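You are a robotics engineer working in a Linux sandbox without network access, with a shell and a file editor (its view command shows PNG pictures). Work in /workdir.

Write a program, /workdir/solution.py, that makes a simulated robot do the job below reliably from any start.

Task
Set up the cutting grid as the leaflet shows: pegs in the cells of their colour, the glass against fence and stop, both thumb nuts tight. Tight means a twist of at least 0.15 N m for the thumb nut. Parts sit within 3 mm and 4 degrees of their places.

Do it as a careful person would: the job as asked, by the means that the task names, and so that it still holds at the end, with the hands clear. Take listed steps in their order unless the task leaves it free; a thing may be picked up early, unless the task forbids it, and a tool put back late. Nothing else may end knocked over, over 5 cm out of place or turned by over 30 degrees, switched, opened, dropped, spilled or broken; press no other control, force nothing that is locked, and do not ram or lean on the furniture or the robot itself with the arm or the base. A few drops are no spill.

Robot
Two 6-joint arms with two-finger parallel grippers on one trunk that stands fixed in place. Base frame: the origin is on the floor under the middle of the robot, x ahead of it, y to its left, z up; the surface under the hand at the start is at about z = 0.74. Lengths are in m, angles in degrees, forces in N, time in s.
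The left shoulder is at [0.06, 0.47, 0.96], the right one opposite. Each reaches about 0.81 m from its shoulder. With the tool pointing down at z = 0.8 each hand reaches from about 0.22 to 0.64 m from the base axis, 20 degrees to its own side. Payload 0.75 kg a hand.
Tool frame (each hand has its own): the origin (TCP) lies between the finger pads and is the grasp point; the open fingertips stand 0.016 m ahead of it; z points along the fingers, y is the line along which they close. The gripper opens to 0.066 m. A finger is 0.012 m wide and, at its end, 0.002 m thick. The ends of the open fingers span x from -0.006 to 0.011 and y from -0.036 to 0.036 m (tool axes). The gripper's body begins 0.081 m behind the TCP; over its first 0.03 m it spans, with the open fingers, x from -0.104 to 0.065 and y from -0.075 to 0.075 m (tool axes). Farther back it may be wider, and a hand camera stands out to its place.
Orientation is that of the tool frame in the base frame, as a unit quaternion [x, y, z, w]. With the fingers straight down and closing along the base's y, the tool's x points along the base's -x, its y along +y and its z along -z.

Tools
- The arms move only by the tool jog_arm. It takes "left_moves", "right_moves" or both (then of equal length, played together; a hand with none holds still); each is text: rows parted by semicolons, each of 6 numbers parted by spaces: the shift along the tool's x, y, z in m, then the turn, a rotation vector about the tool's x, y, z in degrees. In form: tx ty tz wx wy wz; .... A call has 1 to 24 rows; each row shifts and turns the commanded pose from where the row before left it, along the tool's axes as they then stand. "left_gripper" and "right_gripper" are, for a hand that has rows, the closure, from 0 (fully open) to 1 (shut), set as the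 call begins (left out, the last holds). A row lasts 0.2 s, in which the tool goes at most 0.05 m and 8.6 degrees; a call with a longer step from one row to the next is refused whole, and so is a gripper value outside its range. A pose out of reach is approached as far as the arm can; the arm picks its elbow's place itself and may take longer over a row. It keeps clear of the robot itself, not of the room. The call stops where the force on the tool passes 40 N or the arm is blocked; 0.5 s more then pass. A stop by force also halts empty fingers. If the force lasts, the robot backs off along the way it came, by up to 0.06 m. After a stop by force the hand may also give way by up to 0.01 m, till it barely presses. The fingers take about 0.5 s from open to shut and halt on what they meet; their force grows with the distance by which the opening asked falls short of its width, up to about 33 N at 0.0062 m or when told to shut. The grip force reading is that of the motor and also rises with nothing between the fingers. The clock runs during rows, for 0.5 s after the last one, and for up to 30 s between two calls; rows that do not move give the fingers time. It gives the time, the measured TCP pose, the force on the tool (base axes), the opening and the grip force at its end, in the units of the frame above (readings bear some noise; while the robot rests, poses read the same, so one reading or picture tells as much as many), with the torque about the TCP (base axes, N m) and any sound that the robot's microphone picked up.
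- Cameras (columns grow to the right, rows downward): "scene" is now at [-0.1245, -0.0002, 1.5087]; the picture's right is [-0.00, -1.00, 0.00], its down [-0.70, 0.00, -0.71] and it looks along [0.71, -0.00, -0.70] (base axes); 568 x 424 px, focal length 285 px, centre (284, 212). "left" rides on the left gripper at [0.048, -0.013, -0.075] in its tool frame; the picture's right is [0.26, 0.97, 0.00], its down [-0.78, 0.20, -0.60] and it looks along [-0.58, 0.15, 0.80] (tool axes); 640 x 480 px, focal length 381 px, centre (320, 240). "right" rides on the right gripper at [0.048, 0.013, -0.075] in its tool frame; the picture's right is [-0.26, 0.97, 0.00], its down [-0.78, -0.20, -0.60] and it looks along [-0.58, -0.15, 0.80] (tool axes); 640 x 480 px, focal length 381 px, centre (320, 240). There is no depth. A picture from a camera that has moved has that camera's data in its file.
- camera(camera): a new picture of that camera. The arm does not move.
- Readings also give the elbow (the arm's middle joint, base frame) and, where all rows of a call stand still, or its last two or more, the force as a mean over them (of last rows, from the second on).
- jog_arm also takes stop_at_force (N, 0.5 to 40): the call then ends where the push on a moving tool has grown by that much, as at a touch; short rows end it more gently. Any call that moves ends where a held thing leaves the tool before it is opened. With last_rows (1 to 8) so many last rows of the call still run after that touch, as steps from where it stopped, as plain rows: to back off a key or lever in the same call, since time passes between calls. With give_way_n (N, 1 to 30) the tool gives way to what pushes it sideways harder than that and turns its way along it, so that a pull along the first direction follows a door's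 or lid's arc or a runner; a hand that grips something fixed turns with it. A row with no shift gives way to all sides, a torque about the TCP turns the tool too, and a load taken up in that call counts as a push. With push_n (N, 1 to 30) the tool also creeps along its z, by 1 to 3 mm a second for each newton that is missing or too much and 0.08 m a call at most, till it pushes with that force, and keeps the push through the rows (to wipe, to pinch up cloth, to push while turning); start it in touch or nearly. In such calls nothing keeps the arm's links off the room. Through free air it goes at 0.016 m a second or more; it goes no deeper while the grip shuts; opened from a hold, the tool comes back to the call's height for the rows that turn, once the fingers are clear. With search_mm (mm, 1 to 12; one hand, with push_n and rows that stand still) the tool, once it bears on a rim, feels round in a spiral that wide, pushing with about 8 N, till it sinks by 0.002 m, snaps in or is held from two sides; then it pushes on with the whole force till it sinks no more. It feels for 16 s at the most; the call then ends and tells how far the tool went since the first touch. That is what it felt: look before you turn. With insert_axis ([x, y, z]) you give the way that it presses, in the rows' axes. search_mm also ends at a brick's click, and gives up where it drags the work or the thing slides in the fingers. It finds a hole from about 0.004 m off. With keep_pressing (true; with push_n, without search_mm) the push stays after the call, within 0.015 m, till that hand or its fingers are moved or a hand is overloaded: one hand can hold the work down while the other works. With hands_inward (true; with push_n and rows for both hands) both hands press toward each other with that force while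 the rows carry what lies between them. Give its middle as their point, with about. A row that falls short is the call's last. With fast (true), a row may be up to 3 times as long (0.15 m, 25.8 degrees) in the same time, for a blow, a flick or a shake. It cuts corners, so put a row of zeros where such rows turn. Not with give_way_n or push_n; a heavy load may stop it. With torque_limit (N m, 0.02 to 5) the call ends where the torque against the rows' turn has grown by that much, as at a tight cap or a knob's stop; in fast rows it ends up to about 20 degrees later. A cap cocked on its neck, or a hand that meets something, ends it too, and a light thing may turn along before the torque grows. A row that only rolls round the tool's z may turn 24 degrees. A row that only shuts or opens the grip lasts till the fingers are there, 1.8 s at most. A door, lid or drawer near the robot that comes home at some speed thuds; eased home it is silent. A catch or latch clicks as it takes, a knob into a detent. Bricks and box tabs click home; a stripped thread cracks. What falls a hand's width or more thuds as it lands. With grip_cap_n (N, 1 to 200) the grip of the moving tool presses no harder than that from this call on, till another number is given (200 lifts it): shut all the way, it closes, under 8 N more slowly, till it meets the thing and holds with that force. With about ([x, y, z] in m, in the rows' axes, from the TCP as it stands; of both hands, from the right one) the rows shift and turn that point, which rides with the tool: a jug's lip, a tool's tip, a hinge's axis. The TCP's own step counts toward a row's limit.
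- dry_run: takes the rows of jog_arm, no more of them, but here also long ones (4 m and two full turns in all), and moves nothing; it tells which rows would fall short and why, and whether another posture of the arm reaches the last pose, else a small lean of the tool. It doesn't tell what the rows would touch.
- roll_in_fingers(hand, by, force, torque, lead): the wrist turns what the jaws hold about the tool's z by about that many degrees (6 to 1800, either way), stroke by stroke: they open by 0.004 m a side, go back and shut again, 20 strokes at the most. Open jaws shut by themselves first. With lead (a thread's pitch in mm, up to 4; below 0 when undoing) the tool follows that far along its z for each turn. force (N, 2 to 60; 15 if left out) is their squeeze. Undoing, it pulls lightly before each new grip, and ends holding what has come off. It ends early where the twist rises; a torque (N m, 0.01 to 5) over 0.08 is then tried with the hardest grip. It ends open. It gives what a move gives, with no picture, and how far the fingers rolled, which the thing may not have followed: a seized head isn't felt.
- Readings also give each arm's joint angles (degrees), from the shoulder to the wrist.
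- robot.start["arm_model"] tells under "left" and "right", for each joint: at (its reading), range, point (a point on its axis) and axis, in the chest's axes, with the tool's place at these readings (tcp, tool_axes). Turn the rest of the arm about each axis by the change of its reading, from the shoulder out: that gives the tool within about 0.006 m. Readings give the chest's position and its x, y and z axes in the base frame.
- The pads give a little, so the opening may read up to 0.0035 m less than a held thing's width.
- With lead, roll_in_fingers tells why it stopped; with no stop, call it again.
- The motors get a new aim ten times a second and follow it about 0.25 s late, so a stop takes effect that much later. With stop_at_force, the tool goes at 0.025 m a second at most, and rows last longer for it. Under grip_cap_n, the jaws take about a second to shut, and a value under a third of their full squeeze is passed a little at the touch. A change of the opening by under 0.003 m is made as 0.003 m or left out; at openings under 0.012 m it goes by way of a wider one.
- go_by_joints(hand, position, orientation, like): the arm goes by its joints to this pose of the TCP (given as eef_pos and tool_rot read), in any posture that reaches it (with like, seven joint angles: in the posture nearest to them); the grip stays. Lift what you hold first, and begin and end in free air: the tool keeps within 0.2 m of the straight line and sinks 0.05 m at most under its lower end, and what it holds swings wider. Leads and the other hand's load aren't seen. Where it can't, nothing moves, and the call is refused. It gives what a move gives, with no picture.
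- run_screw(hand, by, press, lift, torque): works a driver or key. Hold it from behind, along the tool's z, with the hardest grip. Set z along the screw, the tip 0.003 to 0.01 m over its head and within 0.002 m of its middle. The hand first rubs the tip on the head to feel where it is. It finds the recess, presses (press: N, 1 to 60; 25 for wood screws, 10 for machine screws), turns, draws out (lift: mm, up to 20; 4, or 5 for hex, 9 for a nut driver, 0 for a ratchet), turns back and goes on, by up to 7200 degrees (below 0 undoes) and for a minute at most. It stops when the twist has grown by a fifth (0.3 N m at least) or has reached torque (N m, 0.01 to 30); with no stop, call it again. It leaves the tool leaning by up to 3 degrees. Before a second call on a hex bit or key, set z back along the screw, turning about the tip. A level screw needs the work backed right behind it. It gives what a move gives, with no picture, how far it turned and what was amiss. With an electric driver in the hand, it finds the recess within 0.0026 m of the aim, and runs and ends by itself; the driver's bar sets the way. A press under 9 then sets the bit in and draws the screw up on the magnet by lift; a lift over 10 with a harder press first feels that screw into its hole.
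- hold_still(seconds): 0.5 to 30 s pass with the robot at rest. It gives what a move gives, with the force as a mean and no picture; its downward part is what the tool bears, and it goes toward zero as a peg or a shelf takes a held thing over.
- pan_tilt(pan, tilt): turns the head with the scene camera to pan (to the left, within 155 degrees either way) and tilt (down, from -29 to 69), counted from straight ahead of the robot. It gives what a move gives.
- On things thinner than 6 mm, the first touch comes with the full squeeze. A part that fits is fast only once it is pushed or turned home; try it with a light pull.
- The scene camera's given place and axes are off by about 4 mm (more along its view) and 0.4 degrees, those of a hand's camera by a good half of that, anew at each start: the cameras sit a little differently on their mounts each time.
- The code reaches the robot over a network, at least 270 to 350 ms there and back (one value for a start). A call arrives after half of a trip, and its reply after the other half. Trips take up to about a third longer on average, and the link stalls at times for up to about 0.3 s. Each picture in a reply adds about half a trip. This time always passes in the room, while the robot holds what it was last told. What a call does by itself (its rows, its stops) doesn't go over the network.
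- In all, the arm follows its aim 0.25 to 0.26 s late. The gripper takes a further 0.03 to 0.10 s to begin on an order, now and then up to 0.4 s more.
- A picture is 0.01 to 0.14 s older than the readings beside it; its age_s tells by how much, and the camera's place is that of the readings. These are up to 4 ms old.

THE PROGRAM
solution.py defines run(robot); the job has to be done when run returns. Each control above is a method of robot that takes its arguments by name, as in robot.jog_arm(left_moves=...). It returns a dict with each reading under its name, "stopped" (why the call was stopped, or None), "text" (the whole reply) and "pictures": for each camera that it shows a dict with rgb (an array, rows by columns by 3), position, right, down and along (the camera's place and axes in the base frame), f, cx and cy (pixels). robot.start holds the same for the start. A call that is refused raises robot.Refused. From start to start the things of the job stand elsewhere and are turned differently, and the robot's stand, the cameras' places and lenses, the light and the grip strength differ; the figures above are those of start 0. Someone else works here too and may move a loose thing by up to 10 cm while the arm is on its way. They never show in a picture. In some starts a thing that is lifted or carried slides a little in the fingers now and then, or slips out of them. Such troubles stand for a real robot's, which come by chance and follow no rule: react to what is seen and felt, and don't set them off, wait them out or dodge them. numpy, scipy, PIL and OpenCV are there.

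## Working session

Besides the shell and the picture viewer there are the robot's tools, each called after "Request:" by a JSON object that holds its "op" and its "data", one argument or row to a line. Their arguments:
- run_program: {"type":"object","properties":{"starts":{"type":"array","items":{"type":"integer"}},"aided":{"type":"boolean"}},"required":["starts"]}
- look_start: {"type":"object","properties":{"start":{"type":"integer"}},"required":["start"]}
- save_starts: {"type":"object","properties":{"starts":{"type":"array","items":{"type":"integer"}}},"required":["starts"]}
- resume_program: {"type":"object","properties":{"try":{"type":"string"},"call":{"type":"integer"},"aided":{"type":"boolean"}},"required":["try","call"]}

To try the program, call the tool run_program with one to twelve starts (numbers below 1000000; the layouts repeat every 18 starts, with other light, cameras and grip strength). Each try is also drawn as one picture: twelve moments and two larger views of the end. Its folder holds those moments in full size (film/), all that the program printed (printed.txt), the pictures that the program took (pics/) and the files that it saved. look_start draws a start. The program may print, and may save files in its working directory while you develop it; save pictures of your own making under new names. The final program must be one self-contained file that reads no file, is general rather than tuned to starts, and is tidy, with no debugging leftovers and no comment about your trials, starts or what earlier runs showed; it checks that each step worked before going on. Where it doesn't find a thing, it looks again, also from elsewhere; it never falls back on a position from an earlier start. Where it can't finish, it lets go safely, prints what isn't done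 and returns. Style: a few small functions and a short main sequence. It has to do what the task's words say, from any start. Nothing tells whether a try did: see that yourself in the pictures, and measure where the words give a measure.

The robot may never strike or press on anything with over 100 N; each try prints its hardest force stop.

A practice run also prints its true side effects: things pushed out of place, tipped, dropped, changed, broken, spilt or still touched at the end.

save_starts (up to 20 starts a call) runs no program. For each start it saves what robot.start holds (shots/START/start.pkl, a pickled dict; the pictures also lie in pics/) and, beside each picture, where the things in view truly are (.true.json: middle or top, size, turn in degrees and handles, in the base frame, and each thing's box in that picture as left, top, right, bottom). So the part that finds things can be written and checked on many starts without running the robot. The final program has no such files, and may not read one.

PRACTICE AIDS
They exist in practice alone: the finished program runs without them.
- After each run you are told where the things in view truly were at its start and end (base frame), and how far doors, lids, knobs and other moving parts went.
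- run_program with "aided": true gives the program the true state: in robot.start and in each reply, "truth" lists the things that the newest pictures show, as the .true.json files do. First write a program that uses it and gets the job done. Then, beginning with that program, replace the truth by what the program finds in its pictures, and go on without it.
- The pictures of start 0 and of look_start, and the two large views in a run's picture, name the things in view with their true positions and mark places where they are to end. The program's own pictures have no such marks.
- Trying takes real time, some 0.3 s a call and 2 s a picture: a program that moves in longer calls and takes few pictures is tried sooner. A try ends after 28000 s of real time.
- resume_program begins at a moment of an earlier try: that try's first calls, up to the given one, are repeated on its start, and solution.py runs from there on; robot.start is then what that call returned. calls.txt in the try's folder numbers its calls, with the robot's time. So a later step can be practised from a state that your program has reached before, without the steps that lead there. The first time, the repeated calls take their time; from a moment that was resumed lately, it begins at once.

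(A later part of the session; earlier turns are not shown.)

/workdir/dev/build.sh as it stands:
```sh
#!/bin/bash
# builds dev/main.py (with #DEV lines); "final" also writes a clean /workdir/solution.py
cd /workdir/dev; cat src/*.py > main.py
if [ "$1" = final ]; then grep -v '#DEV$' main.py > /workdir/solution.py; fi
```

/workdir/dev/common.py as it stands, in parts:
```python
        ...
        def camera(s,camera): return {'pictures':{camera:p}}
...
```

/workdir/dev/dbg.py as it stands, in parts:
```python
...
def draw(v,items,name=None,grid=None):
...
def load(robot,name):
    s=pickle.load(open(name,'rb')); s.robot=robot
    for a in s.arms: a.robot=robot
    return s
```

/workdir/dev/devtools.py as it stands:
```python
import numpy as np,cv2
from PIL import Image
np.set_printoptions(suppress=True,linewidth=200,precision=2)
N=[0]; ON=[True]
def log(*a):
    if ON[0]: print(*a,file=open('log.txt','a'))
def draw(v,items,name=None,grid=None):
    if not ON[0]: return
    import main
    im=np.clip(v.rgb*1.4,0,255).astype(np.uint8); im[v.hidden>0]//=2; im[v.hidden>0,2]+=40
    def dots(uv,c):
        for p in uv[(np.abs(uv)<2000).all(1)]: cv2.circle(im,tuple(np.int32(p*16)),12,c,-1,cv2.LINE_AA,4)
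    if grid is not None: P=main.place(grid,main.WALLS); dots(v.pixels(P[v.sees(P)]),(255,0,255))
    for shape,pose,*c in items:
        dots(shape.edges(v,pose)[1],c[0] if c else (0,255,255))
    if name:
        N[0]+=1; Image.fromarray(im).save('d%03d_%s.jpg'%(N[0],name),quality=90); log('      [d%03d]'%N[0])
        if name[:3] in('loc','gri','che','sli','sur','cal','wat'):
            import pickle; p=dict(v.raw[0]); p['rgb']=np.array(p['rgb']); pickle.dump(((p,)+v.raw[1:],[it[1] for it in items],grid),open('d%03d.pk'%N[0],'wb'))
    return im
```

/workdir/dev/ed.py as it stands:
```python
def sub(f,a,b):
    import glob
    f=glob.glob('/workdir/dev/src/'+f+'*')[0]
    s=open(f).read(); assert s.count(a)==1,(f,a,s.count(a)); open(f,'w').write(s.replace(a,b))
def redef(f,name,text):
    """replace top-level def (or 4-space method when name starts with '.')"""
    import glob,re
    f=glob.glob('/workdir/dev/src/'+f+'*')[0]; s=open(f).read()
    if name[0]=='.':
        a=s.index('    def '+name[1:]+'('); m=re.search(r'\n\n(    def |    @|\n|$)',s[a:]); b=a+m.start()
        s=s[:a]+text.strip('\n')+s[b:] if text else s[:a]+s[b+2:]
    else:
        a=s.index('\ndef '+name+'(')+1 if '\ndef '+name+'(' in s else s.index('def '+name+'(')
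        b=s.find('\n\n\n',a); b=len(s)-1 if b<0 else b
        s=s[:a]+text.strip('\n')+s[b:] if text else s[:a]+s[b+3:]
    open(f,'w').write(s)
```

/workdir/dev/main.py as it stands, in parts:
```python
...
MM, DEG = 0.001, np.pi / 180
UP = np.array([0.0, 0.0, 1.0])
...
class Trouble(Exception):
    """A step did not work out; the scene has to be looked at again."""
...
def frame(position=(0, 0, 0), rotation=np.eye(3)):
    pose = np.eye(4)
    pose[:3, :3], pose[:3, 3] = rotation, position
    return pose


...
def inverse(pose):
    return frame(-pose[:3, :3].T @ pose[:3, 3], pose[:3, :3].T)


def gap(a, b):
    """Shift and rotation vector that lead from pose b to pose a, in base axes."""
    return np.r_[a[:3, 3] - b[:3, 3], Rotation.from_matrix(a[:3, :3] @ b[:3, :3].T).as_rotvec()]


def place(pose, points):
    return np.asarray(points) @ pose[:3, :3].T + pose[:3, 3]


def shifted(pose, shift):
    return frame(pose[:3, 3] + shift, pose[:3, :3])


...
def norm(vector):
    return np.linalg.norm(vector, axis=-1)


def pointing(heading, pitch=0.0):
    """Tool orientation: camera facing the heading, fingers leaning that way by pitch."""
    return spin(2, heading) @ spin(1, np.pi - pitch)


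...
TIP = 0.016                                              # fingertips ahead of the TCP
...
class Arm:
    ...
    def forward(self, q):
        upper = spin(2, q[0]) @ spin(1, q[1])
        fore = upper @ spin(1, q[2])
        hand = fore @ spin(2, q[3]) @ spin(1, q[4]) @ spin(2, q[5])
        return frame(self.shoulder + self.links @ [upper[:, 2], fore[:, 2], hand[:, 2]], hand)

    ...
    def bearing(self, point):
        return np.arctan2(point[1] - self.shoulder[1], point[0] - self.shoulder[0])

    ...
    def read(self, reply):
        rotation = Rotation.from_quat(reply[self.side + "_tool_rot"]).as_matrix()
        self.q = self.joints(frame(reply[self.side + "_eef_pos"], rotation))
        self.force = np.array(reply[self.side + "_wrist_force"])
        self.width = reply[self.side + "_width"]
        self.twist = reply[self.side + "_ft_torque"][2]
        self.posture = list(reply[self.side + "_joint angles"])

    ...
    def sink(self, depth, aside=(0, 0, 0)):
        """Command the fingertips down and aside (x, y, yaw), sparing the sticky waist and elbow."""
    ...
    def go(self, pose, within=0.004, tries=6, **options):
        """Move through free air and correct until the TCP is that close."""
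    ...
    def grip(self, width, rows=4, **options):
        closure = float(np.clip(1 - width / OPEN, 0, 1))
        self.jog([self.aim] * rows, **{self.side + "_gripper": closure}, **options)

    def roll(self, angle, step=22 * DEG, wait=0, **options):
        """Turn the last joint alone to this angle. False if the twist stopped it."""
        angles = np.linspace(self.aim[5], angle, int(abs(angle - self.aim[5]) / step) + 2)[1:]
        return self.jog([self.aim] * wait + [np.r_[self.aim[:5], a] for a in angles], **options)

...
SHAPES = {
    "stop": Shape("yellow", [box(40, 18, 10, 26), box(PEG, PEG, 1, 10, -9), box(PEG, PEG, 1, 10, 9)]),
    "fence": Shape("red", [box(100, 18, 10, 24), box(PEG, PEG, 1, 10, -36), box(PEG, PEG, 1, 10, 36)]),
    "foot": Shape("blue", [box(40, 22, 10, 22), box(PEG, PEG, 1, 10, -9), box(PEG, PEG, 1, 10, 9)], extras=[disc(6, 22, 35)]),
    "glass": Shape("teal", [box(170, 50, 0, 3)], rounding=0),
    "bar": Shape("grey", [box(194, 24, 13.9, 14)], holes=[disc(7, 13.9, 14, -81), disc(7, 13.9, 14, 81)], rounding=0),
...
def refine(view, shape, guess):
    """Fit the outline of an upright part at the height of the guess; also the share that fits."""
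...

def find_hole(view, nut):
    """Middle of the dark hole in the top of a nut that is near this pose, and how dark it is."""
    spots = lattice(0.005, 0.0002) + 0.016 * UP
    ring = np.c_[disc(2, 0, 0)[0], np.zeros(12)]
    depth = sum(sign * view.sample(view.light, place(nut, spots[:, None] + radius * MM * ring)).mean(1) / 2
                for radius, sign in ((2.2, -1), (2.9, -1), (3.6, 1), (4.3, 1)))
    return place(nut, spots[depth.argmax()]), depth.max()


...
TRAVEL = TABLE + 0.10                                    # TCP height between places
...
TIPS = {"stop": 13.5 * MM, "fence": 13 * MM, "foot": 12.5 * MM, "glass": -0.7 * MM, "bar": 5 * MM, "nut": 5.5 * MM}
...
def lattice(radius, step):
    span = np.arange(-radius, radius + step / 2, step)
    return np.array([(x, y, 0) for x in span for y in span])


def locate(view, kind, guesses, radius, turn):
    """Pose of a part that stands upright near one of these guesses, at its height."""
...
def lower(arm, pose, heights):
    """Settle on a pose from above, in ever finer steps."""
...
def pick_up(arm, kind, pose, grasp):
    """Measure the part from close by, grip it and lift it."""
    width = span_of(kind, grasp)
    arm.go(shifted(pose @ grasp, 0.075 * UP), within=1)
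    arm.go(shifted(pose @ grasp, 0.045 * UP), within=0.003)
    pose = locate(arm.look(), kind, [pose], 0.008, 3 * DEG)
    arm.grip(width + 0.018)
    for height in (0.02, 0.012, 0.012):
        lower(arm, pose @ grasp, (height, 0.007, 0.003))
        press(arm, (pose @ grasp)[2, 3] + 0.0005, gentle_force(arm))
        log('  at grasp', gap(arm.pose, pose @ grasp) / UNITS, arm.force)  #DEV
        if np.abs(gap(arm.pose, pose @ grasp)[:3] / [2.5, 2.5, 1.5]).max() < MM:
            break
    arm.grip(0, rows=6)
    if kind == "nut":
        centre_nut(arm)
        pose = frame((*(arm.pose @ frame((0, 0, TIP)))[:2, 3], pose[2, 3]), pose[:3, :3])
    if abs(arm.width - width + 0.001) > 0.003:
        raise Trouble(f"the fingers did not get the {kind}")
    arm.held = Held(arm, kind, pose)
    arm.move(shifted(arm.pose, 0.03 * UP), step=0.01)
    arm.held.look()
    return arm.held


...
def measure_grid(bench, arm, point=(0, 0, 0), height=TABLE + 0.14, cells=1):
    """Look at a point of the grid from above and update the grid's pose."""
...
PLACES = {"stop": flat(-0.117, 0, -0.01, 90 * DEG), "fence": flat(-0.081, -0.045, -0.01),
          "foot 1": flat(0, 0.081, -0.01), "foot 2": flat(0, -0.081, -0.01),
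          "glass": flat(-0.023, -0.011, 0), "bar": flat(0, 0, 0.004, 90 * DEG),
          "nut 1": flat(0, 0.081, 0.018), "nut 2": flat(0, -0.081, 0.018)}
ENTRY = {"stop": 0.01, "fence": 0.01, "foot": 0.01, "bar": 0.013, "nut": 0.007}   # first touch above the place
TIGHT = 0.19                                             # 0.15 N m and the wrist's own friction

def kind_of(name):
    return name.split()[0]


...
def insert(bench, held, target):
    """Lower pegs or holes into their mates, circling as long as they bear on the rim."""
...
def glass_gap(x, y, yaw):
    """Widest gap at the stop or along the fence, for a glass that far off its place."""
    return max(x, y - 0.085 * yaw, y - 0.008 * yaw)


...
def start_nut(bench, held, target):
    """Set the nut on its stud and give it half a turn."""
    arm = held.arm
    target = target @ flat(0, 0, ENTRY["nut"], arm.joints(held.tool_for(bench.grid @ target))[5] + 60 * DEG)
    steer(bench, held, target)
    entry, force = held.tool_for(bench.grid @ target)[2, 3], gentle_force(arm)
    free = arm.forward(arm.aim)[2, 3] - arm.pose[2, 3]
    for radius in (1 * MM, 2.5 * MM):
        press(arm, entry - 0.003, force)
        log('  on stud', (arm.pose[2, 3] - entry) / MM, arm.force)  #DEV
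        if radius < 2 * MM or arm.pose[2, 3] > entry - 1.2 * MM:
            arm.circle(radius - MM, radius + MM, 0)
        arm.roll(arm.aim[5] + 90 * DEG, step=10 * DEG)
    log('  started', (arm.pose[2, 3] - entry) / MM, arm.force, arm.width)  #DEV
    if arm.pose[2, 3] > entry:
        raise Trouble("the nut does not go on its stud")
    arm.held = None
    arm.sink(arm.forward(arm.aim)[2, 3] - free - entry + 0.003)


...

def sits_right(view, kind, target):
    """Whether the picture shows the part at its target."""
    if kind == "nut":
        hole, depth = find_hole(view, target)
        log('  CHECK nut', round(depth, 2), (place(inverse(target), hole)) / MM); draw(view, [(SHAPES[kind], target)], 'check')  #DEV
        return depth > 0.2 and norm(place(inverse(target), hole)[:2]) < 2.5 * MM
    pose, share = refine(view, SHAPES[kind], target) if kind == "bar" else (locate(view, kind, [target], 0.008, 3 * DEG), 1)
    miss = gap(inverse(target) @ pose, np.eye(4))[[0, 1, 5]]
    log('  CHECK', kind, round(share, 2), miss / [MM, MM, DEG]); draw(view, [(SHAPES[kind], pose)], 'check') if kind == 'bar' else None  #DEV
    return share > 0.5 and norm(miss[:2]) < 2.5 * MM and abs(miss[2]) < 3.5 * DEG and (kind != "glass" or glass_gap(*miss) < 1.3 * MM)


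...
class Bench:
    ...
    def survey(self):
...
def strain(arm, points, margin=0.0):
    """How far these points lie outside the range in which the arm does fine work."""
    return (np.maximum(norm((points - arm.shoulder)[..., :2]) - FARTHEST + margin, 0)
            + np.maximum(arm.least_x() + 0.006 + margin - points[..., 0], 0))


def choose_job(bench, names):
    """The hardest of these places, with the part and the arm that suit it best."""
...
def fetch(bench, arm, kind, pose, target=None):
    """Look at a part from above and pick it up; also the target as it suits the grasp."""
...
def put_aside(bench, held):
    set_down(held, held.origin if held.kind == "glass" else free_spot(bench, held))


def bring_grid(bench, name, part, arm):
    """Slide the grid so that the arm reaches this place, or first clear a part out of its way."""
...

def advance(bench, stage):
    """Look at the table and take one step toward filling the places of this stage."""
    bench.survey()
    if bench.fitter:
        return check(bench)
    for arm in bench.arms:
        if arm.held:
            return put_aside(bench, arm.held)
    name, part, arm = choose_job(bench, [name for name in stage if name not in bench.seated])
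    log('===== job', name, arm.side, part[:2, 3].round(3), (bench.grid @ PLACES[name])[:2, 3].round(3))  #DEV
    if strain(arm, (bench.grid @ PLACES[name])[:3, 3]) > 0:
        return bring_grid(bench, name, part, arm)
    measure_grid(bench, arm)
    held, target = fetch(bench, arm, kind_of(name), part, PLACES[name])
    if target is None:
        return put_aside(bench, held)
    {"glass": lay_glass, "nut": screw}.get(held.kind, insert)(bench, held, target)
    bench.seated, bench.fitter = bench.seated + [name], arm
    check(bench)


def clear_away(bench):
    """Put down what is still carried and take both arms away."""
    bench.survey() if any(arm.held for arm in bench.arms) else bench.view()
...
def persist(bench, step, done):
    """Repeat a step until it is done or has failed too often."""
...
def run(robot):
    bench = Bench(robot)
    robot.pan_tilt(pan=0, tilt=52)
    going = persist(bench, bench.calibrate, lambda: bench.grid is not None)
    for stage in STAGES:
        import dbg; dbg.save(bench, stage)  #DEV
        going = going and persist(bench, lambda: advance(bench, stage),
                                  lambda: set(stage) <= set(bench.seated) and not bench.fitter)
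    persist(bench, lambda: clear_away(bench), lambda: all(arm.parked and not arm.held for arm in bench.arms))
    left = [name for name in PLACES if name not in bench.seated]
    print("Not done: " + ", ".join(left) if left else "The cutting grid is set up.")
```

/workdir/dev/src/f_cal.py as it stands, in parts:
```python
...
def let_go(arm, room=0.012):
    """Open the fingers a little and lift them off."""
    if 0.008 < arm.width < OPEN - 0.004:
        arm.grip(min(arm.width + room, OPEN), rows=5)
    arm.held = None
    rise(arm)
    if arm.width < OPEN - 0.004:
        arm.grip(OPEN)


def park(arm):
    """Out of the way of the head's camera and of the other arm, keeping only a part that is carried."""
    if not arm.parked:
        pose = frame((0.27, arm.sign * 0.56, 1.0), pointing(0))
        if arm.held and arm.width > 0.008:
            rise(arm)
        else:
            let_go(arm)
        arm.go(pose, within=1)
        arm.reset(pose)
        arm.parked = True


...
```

```bash
cd /workdir/dev && python - <<'EOF'
from ed import *
redef('i','regrip','''
def regrip(arm, angle, level):
    """Take the nut whose underside is at this level anew, with the wrist turned back to this angle."""
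    arm.grip(0.046, rows=3)
    arm.roll(angle)
    view = arm.look()
    hole, depth = find_hole(view, frame((*view.tool[:2, 3], level)), 0.009)
    aside = (hole - place(view.tool, (0, 0, TIPS["nut"])))[:2]
    above = view.tool[2, 3] - level - TIPS["nut"] - TIP
    log('  regrip', aside / MM, round(above / MM, 1), round(depth, 2))  #DEV
    if depth < 0.2:
        raise Trouble("the nut is not between the fingers")
    if norm(aside) > 2.5 * MM or above < -MM:
        arm.sink(0.7 * min(above, 0), (*aside * (norm(aside) > 2.5 * MM), 0))
    arm.grip(0)
    if arm.width < 0.022:
        raise Trouble("the nut got out of the fingers")
''')
redef('i','tighten','''
def tighten(arm, angle, level):
    """Twist on from this wrist angle; whether the nut resists with the torque that is asked for."""
    regrip(arm, angle, level)
    twists = []
    for _ in range(3):
        arm.roll(arm.aim[5] + 4 * DEG)
        twists.append(arm.twist)
    log('  twists', twists, arm.width, (arm.aim - arm.q)[5] / DEG)  #DEV
    return np.mean(sorted(twists)[1:]) > TIGHT
''')
sub('i','''    free = arm.forward(arm.aim)[2, 3] - arm.pose[2, 3]
''','')
sub('i','''    arm.held = None
    arm.sink(arm.forward(arm.aim)[2, 3] - free - entry + 0.003)
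''','''    let_go(arm)
''')
redef('i','screw','''
def screw(arm, target, height):
    """Run a nut down from this height stroke by stroke and tighten it."""
    seat, sweep = target[2, 3], 120 * DEG
    tool = frame(target[:3, 3] + (height + TIPS["nut"] + TIP) * UP, pointing(arm.bearing(target[:3, 3]) + sweep))
    arm.go(shifted(tool, 0.04 * UP), within=0.003)
    lower(arm, tool, (0.02, 0.008, 0.003))
    for _ in range(14):
        regrip(arm, -sweep, seat + height)
        ran = arm.roll(sweep, step=10.1 * DEG, torque_limit=0.13)
        height = max(height - THREAD * sweep / np.pi, 0) * ran
        log('  stroke', ran, round(arm.q[5] / DEG + 120), round(height / MM, 1), arm.width, arm.twist)  #DEV
        if not ran:
            angle = arm.q[5] - 40 * DEG
            if [tighten(arm, angle, seat) for _ in range(3)].count(True) >= 2:
                return let_go(arm)
    raise Trouble("the nut does not get tight")
''')
redef('i','sits_right','''
def nut_height(view, target):
    """How high above its seat the picture shows the nut on this stud."""
    hole, depth = find_hole(view, shifted(target, 0.003 * UP), 0.009)
    ray = view.camera[:3, 3] - hole
    off = hole + ray * (target[:2, 3] - hole[:2]) @ ray[:2] / (ray[:2] @ ray[:2]) - place(target, 0.016 * UP)
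    log('  CHECK nut', round(depth, 2), off / MM); draw(view, [(SHAPES['nut'], shifted(target, off))], 'check')  #DEV
    if depth < 0.2 or norm(off[:2]) > 2.5 * MM or not -0.003 < off[2] < 0.011:
        raise Trouble("the nut is not on its stud")
    return off[2]


def verify(view, kind, target):
    """Complain unless the picture shows the part at its target."""
    if kind == "nut":
        return nut_height(view, target)
    pose, share = refine(view, SHAPES[kind], target) if kind == "bar" else (locate(view, kind, [target], 0.008, 3 * DEG), 1)
    miss = gap(inverse(target) @ pose, np.eye(4))[[0, 1, 5]]
    log('  CHECK', kind, round(share, 2), miss / [MM, MM, DEG]); draw(view, [(SHAPES[kind], pose)], 'check') if kind == 'bar' else None  #DEV
    if share < 0.5 or norm(miss[:2]) > 2.5 * MM or abs(miss[2]) > 3.5 * DEG or (kind == "glass" and glass_gap(*miss) > 1.3 * MM):
        raise Trouble(f"the {kind} does not sit right")
''')
redef('i','check','''
def finish(bench):
    """Check the part that was fitted last, and tighten it if it is a nut."""
    name, arm = bench.seated[-1], bench.fitter

    def look():
        return measure_grid(bench, arm, PLACES[name][:3, 3], TRAVEL + 0.02, cells=0), bench.grid @ PLACES[name]

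    view, target = look()
    try:
        verify(view, kind_of(name), target)
    except Trouble:
        bench.seated, bench.fitter = bench.seated[:-1], None
        raise
    if kind_of(name) == "nut":
        screw(arm, target, max(nut_height(view, target), 0))
        if nut_height(*look()) > 2.5 * MM:
            raise Trouble("the nut is not down")
    bench.fitter = None
''')
sub('i','''    off = hole + ray * (target[:2, 3] - hole[:2]) @ ray[:2] / (ray[:2] @ ray[:2]) - place(target, 0.016 * UP)
''','''    off = hole + ray * ((target[:2, 3] - hole[:2]) @ ray[:2]) / (ray[:2] @ ray[:2]) - place(target, 0.016 * UP)
''')
sub('i','''    if kind == "nut":
        return nut_height(view, target)
    pose, share''','''    if kind == "nut":
        nut_height(view, target)
        return
    pose, share''')
sub('i','''TIGHT = 0.19 ''','''THREAD = 0.001                                           # lead of the studs
TIGHT = 0.19 ''')
sub('e','def find_hole(view, nut):','def find_hole(view, nut, radius=0.005):')
sub('e','lattice(0.005, 0.0002)','lattice(radius, 0.0002)')
sub('e','''spots[:, None] + radius * MM * ring)).mean(1) / 2
                for radius, sign in''','''spots[:, None] + size * MM * ring)).mean(1) / 2
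                for size, sign in''')
redef('k','advance','''
def advance(bench, stage):
    """Look at the table and take one step toward filling the places of this stage."""
    bench.survey()
    for arm in bench.arms:
        if arm.held:
            return put_aside(bench, arm.held)
    if bench.fitter:
        name, part, arm = bench.seated[-1], None, bench.fitter
    else:
        name, part, arm = choose_job(bench, [name for name in stage if name not in bench.seated])
    log('===== job', name, arm.side, None if part is None else part[:2, 3].round(3), (bench.grid @ PLACES[name])[:2, 3].round(3))  #DEV
    if strain(arm, (bench.grid @ PLACES[name])[:3, 3]) > 0:
        return bring_grid(bench, name, part, arm)
    measure_grid(bench, arm)
    if not bench.fitter:
        held, target = fetch(bench, arm, kind_of(name), part, PLACES[name])
        if target is None:
            return put_aside(bench, held)
        {"glass": lay_glass, "nut": start_nut}.get(held.kind, insert)(bench, held, target)
        bench.seated, bench.fitter = bench.seated + [name], arm
    finish(bench)
''')
sub('k','''    left = [name for name in PLACES if name not in bench.seated]''','''    bench.view()  #DEV
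    left = [name for name in PLACES if name not in bench.seated] + bench.seated[-1:] * bool(bench.fitter)''')
EOF
./build.sh; python -c "import main"; cat > ../solution.py <<'EOF'
import sys; sys.path.insert(0,'/workdir/dev')
from dbg import *
def run(robot):
    b=load(robot,'/workdir/runs/046_start36/nut.pkl')
    st=['nut 1','nut 2']
    persist(b,lambda:advance(b,st),lambda:'nut 1' in b.seated and not b.fitter); b.view()
EOF
```

```text
(no output)
```

Request:
{"op": "resume_program", "data": {
  "try": "046_start36",
  "call": 405,
  "aided": true
}}

```text
start 36: the program ran to its end; ended at 1128 s after 133 calls; force stops 0; side effects: none; picture: runs/050_start36/film.png
truly, at the start (base frame, m): waffle cutting grid middle [0.442, 0.059, 0.748], turned -89.0 degrees; squaring fence middle [0.465, 0.409, 0.752], turned 10.0 degrees; glass stop middle [0.401, 0.3, 0.753], turned 136.0 degrees; bar foot middle [0.291, 0.423, 0.757], turned 175.0 degrees; bar foot middle [0.347, -0.175, 0.757], turned -10.0 degrees; long teal glass strip middle [0.567, 0.329, 0.759], turned -92.0 degrees; guide bar middle [0.464, -0.308, 0.747], turned -58.0 degrees; thumb nut middle [0.53, -0.143, 0.748], turned -130.0 degrees; thumb nut middle [0.587, -0.15, 0.748], turned -90.0 degrees; strip rest middle [0.567, 0.329, 0.749], turned -92.0 degrees
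truly, at the end (base frame, m): waffle cutting grid middle [0.341, -0.061, 0.748], turned -89.0 degrees; squaring fence middle [0.294, 0.019, 0.758], turned -89.0 degrees; glass stop middle [0.338, 0.056, 0.759], turned 91.0 degrees; long teal glass strip middle [0.329, -0.038, 0.757], turned -89.0 degrees; guide bar middle [0.341, -0.06, 0.767], turned -89.0 degrees; thumb nut middle [0.422, -0.059, 0.782], turned -99.0 degrees
```

```bash
cd /workdir; W=130 dev/lg 050 | grep -v -E 'grid fit|miss|hole \[|press'
```

```text
TRUTH grid(342 -60 -88) fence[-82 -45 -10 0] stop[-117 0 -10 -0] foot[0 -82 -10 0] glass[-22 -11 0 0] bar[-0 -1 4 0]
  survey [-0.16 -1.45  0.31]
  scene nut [(array([ 0.59, -0.15]), 1.7), (array([ 0.53, -0.15]), 1.71)]
===== job nut 1 right [ 0.53 -0.15] [ 0.42 -0.06]
  locate nut 0.53 0.91 [-0.61 -0.43 -0.   -0.    0.    4.65]
  grasp 0.5 along -0.0 pitch 0 [34.46 70.45 39.27  0.   70.28 -0.18] [ 48.45  61.47  50.15   0.06  68.41 106.76] 0.102
  locate nut 0.97 0.96 [-0.64  0.04 -0.   -0.    0.    0.15]
  at grasp [-1.15 -0.31 -0.17 -0.19  0.1   0.12] [-2.3 -2.   4. ]
  cross grip False 0.027
  cross grip True 0.027
  gripped nut 0.027 [0.   0.13 0.   0.   0.   0.  ] row 1.3734515776626657
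  on stud -0.10249386570615471 [-1.7 -3.3  7.2]
  on stud -0.5499852701583707 [ 5.3  5.  11.1]
  started -0.5632412345163429 [-7.5 -7.   2.8] 0.027
  CHECK nut 1.09 [-0.06  0.06  5.57]
  CHECK nut 1.09 [-0.06  0.06  5.57]
  regrip [1.24 0.84] -0.7 1.11
  stroke True 240 4.9 0.0255 0.03
  regrip [1.06 1.05] -1.7 1.1
  stroke True 240 4.2 0.0255 0.07
  regrip [0.87 0.46] -2.3 1.09
  stroke True 239 3.6 0.027 0.04
  regrip [ 0.69 -0.32] -1.4 1.09
  stroke True 240 2.9 0.0262 0.01
  regrip [ 0.68 -0.11] -1.6 1.08
  stroke True 239 2.2 0.0251 0.11
  regrip [0.51 0.09] -1.0 1.12
  stroke True 240 1.6 0.0266 0.01
  regrip [ 0.49 -0.7 ] 0.0 1.1
  stroke True 239 0.9 0.0266 0.09
  regrip [-0.52 -0.92] 1.8 1.11
  stroke True 240 0.2 0.0251 0.02
  regrip [ 0.29 -0.5 ] 2.5 1.13
  stroke False 94 0.0 0.0258 -0.23
  regrip [-0.12 -1.11] 3.8 0.89
  twists [0.15, 0.21, 0.25] 0.0251 1.8261526675282977
  regrip [ 0.48 -1.32] 3.8 0.98
  twists [0.01, 0.07, 0.32] 0.0251 2.1920672427605203
  regrip [ 0.28 -0.92] 4.1 0.96
  twists [0.06, 0.16, 0.13] 0.0251 1.8690877834878863
  CHECK nut 1.02 [-0.08  0.08  0.29]
TRUTH grid(341 -61 -89) fence[-81 -46 -10 0] stop[-117 -1 -10 0] foot[-1 81 -10 -1] glass[-23 -12 0 0] bar[-1 0 4 0] nut[-1 81 18 
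```

```bash
cd /workdir; tail -42 runs/050_start36/calls.txt | cut -c1-30 | tr '\n' ';'; tail -32 runs/050_start36/jog.txt | head -27 | cut -c1-200 | sed -e "s/None \[\]//; s/right_gripper/g/; s/  */ /g"
```

```text
497 1051.8 s camera;498 1053.9 s jog_arm;499 1061.5 s jog_arm;500 1063.2 s jog_arm;501 1066.2 s jog_arm;502 1066.5 s camera;503 1068.6 s jog_arm;504 1077.0 s jog_arm;505 1078.6 s jog_arm;506 1081.7 s jog_arm;507 1082.0 s camera;508 1084.1 s jog_arm;509 1087.3 s jog_arm;510 1088.9 s jog_arm;511 1090.1 s jog_arm;512 1090.4 s camera;513 1092.6 s jog_arm;514 1093.6 s jog_arm;515 1094.6 s jog_arm;516 1095.7 s jog_arm;517 1097.3 s jog_arm;518 1098.4 s jog_arm;519 1098.7 s camera;520 1100.8 s jog_arm;521 1101.8 s jog_arm;522 1102.8 s jog_arm;523 1103.8 s jog_arm;524 1105.4 s jog_arm;525 1106.4 s jog_arm;526 1106.7 s camera;527 1108.9 s jog_arm;528 1109.9 s jog_arm;529 1110.9 s jog_arm;530 1111.9 s jog_arm;531 1113.9 s jog_arm;532 1116.0 s jog_arm;533 1117.8 s jog_arm;534 1121.2 s jog_arm;535 1121.5 s camera;536 1126.6 s jog_arm;537 1127.6 s go_by_joints;538 1127.9 s camera;right 24 aim [ 47.67 59.8 49.5 3.63 69.24 120. ] lag [ 0.12 -1.35 -0.3 0.2 -0.05 0.75] [422.1 -62.2 798.1] [-6.7 -8.5 -0.4] 0.09 0.0266 {'torque_limit': 0.13} 
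right 3 aim [ 47.67 59.8 49.5 3.63 69.24 120. ] lag [ 0.1 -1.38 -0.23 0.08 -0.09 0.11] [421.7 -61.7 798.1] [-0.9 -1.8 0.6] 0.05 0.0456 {'g': 0.3030303030303031} 
right 11 aim [ 47.67 59.8 49.5 3.63 69.24 -120. ] lag [ 0.11 -1.41 -0.2 0.09 0.03 -0.55] [422.1 -61.4 798. ] [5.9 4.7 0.4] 0.02 0.0456 {} 
right 4 aim [ 47.67 59.8 49.5 3.63 69.24 -120. ] lag [ 0.09 -1.32 -0.33 0.12 0.22 -0.12] [422.2 -61.2 798.2] [-2.2 -2.1 -0.2] -0.01 0.0251 {'g': 1.0} 
right 24 aim [ 47.67 59.8 49.5 3.63 69.24 120. ] lag [ 0.04 -1.34 -0.43 0.18 0.19 0.27] [421.5 -61.5 797.6] [-6.9 -7.5 -0.4] 0.02 0.0251 {'torque_limit': 0.13} 
right 3 aim [ 47.67 59.8 49.5 3.63 69.24 120. ] lag [ 0.03 -1.35 -0.37 0.06 0.14 0.15] [421.2 -61.1 797.7] [-2.1 -2.7 0.1] 0.01 0.046 {'g': 0.3030303030303031} 
right 11 aim [ 47.67 59.8 49.5 3.63 69.24 -120. ] lag [ 0.06 -1.39 -0.19 0.07 -0.16 -0.6 ] [421.4 -61.4 798.2] [3.1 2.2 0.6] -0.02 0.046 {} 
right 4 aim [ 47.67 59.8 49.5 3.63 69.24 -120. ] lag [ 0.05 -1.29 -0.32 0.09 0.02 0.19] [421.5 -61.3 798.5] [3. 2.4 1.6] 0.03 0.0262 {'g': 1.0} 
right 24 aim [ 47.67 59.8 49.5 3.63 69.24 120. ] lag [ -0. -1.25 -0.24 0.24 -0.06 146.19] [421.7 -61.1 799.4] [ -8.8 -10.1 -0.4] -0.23 0.0258 {'torque_limit': 0.13} stopped in row 11 (
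right 3 aim [ 47.67 61.05 49.75 3.39 69.3 -26.19] lag [ 0. 0.02 -0.02 -0.12 -0. 0.87] [421.4 -60.9 799.4] [2.7 4.1 0.9] 0.0 0.046 {'g': 0.3030303030303031} 
right 2 aim [ 47.67 61.05 49.75 3.39 69.3 -66.19] lag [ 0.01 -0.03 0.06 0.07 -0.09 0.01] [421.9 -61.4 799.4] [0.8 0.4 0.3] -0.03 0.046 {} 
right 4 aim [ 47.67 61.05 49.75 3.39 69.3 -66.19] lag [ 0.07 0.01 -0.04 -0.2 0.01 0.74] [421.6 -61.2 799.3] [3.1 3.5 2.6] -0.01 0.0251 {'g': 1.0} 
right 1 aim [ 47.67 61.05 49.75 3.39 69.3 -62.19] lag [ 0.06 0.04 -0.08 -0.06 0.02 1.94] [421.8 -61.5 799.4] [-2.3 -2.9 0.5] 0.15 0.0251 {} 
right 1 aim [ 47.67 61.05 49.75 3.39 69.3 -58.19] lag [ 0.01 0.06 -0.09 0.07 0.03 1.74] [421.8 -61.5 799.5] [-0.6 -0.6 0.3] 0.21 0.0251 {} 
right 1 aim [ 47.67 61.05 49.75 3.39 69.3 -54.19] lag [-0.03 0.06 -0.08 0.2 0.02 1.83] [421.8 -61.5 799.5] [-2.8 -4.2 -0.8] 0.25 0.0251 {} 
right 3 aim [ 47.67 61.05 49.75 3.39 69.3 -54.19] lag [-0.03 0. -0.01 0.08 0.01 1.14] [421.7 -61.1 799.4] [3. 3.9 1.1] 0.07 0.046 {'g': 0.3030303030303031} 
right 1 aim [ 47.67 61.05 49.75 3.39 69.3 -66.19] lag [-0.02 0.12 -0.24 0.02 0.27 0.41] [421.6 -61. 799.4] [ 1.1 2.5 -0.1] 0.0 0.046 {} 
right 4 aim [ 47.67 61.05 49.75 3.39 69.3 -66.19] lag [-0.02 0.01 0. 0.07 -0.09 0.64] [421.5 -61.3 799.5] [-7.9 -8.1 0.2] -0.06 0.0262 {'g': 1.0} 
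right 1 aim [ 47.67 61.05 49.75 3.39 69.3 -62.19] lag [-0.01 0.08 -0.14 0.06 0.06 1.52] [421.6 -61.4 799.5] [-2.8 -2.9 0.5] 0.01 0.0258 {} 
right 1 aim [ 47.67 61.05 49.75 3.39 69.3 -58.19] lag [ 0.04 0.02 -0.04 0.09 -0.08 1.2 ] [421.9 -61.9 799.4] [-6.5 -9.2 0.9] 0.07 0.0251 {} 
right 1 aim [ 47.67 61.05 49.75 3.39 69.3 -54.19] lag [ 0.04 0.04 -0.07 0.08 0.01 2.19] [422. -61.7 799.4] [5. 3.5 2.8] 0.32 0.0251 {} 
right 3 aim [ 47.67 61.05 49.75 3.39 69.3 -54.19] lag [-0.02 0.07 -0.1 0.08 0.03 1.15] [421.6 -61.3 799.6] [ 0.1 0.1 -0.3] 0.08 0.046 {'g': 0.3030303030303031} 
right 1 aim [ 47.67 61.05 49.75 3.39 69.3 -66.19] lag [ 0.02 0.09 -0.13 -0.08 0.07 0.23] [421.5 -61.2 799.6] [-1. -2.4 0.2] -0.04 0.046 {} 
right 4 aim [ 47.67 61.05 49.75 3.39 69.3 -66.19] lag [-0.02 0.07 -0.05 0.07 -0.09 0.64] [421.4 -61.4 799.8] [-8.6 -9.1 0. ] -0.07 0.0262 {'g': 1.0} 
right 1 aim [ 47.67 61.05 49.75 3.39 69.3 -62.19] lag [-0.01 0.05 -0. 0.08 -0.14 0.93] [421.6 -61.5 799.9] [-0.3 -0.5 0.1] 0.06 0.0258 {} 
right 1 aim [ 47.67 61.05 49.75 3.39 69.3 -58.19] lag [ 0.07 0.18 -0.38 0.07 0.19 1.49] [421.8 -62.3 799.3] [8.3 8.5 6.9] 0.16 0.0251 {} 
right 1 aim [ 47.67 61.05 49.75 3.39 69.3 -54.19] lag [ 0. 0.2 -0.38 0.2 0.18 1.87] [421.6 -62.2 799.4] [-2.9 -3. 0.8] 0.13 0.0251 {} 
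```

```bash
cd /workdir; cat > solution.py <<'EOF'
import sys; sys.path.insert(0,'/workdir/dev')
from dbg import *
def run(robot):
    b=load(robot,'/workdir/runs/046_start36/nut.pkl'); arm=b.arms[1]; arm.read(robot.start)
    arm.aim=np.array([47.67,61.05,49.75,3.39,69.3,-66.19])*DEG
    def show(tag):
        r=robot.camera(camera='right')
        n=min([t for t in r['truth'] if t['name']=='thumb nut'],key=lambda t:norm(np.array(t['centre'])-arm.pose[:3,3])); g=[t['yaw'] for t in r['truth'] if 'waffle' in t['name']]
        h=robot.hold_still(seconds=.6)
        print(tag,'q6 %.1f lag %.2f'%(arm.q[5]/DEG,(arm.aim-arm.q)[5]/DEG),'w',arm.width,'grip',h['right_gripper_force'],'tw',arm.twist,h['right_ft_torque'][2],'nut',n['yaw'],'grid',g)
    show('shut')
    for k in range(9):
        arm.roll(arm.aim[5]+5*DEG); show('r')
    arm.grip(.046); show('open')
EOF
```

```text
(no output)
```

Request:
{"op": "resume_program", "data": {
  "try": "050_start36",
  "call": 513,
  "aided": true
}}

```text
start 36: the program ran to its end; ended at 1125 s after 32 calls; force stops 0; side effects: none; picture: runs/051_start36/film.png
truly, at the start (base frame, m): waffle cutting grid middle [0.442, 0.059, 0.748], turned -89.0 degrees; squaring fence middle [0.465, 0.409, 0.752], turned 10.0 degrees; glass stop middle [0.401, 0.3, 0.753], turned 136.0 degrees; bar foot middle [0.291, 0.423, 0.757], turned 175.0 degrees; bar foot middle [0.347, -0.175, 0.757], turned -10.0 degrees; long teal glass strip middle [0.567, 0.329, 0.759], turned -92.0 degrees; guide bar middle [0.464, -0.308, 0.747], turned -58.0 degrees; thumb nut middle [0.53, -0.143, 0.748], turned -130.0 degrees; thumb nut middle [0.587, -0.15, 0.748], turned -90.0 degrees; strip rest middle [0.567, 0.329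, 0.749], turned -92.0 degrees
truly, at the end (base frame, m): waffle cutting grid middle [0.34, -0.06, 0.748], turned -90.0 degrees; squaring fence middle [0.295, 0.021, 0.758], turned -90.0 degrees; glass stop middle [0.34, 0.057, 0.759], turned 90.0 degrees; bar foot middle [0.421, -0.06, 0.763], turned 90.0 degrees; long teal glass strip middle [0.329, -0.037, 0.757], turned -90.0 degrees; guide bar middle [0.34, -0.06, 0.767], turned -89.0 degrees; thumb nut middle [0.421, -0.06, 0.782], turned -127.0 degrees; cutting grid leaflet middle [0.749, 0.125, 0.873], turned -81.0 degrees; strip rest middle [0.568, 0.329, 0.749], turned -92.0 degrees
shut q6 -66.9 lag 0.75 w 0.0251 grip 32.8 tw 0.01 0.03 nut -91.0 grid [-89.0]
r q6 -63.0 lag 1.84 w 0.0251 grip 33.1 tw 0.16 0.1 nut -93.0 grid [-89.0]
r q6 -58.3 lag 2.13 w 0.0251 grip 33.1 tw 0.21 0.2 nut -97.0 grid [-89.0]
r q6 -53.2 lag 1.99 w 0.0251 grip 33.7 tw 0.28 0.16 nut -101.0 grid [-89.0]
r q6 -48.3 lag 2.12 w 0.0251 grip 33.4 tw 0.31 0.16 nut -106.0 grid [-89.0]
r q6 -43.4 lag 2.23 w 0.0251 grip 32.8 tw 0.38 0.3 nut -110.0 grid [-89.0]
r q6 -38.6 lag 2.45 w 0.0251 grip 33.5 tw 0.43 0.29 nut -114.0 grid [-89.0]
r q6 -33.8 lag 2.59 w 0.0251 grip 32.7 tw 0.5 0.35 nut -118.0 grid [-89.0]
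r q6 -29.0 lag 2.80 w 0.0251 grip 32.7 tw 0.48 0.39 nut -123.0 grid [-90.0]
r q6 -24.2 lag 2.97 w 0.0251 grip 32.6 tw 0.56 0.41 nut -127.0 grid [-90.0]
open q6 -22.2 lag 1.03 w 0.046 grip 0.1 tw 0.04 0.09 nut -127.0 grid [-90.0]
```

```bash
cd /workdir/dev && python - <<'EOF'
from ed import *
redef('i','tighten','''
def tighten(arm, seat):
    """Twist the nut on in small steps until it is firm; whether it holds the torque that is asked for."""
    regrip(arm, -60 * DEG, seat)
    twists = [0, 0]
    while len(twists) < 11 and np.mean(twists[-2:]) < FIRM:
        arm.roll(arm.aim[5] + 5 * DEG)
        twists.append(arm.robot.hold_still(seconds=1)[arm.side + "_ft_torque"][2])
    log('  twists', twists[2:], arm.width, round((arm.aim - arm.q)[5] / DEG, 2))  #DEV
    return np.mean(twists[-2:]) > TIGHT
''')
sub('i','''        if not ran:
            angle = arm.q[5] - 40 * DEG
            if [tighten(arm, angle, seat) for _ in range(3)].count(True) >= 2:
                return let_go(arm)
''','''        if not ran and tighten(arm, seat):
            return let_go(arm)
''')
sub('i','''TIGHT = 0.19                                             # 0.15 N m and the wrist's own friction''','''TIGHT, FIRM = 0.22, 0.29                                 # N m as read, with the wrist's friction: needed, and aimed at''')
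EOF
sed -i "s/if 'hold_still' in l\]/if 'hold_still' in l][:5]/; s/C\[-len(S):\]/C/" cn
./build.sh; python -c "import main"; cat > /workdir/solution.py <<'EOF'
import sys; sys.path.insert(0,'/workdir/dev')
from main import run
EOF
free -m | head -2
```

```text
               total        used        free      shared  buff/cache   available
Mem:            3984         407        3514          13         291        3577
```

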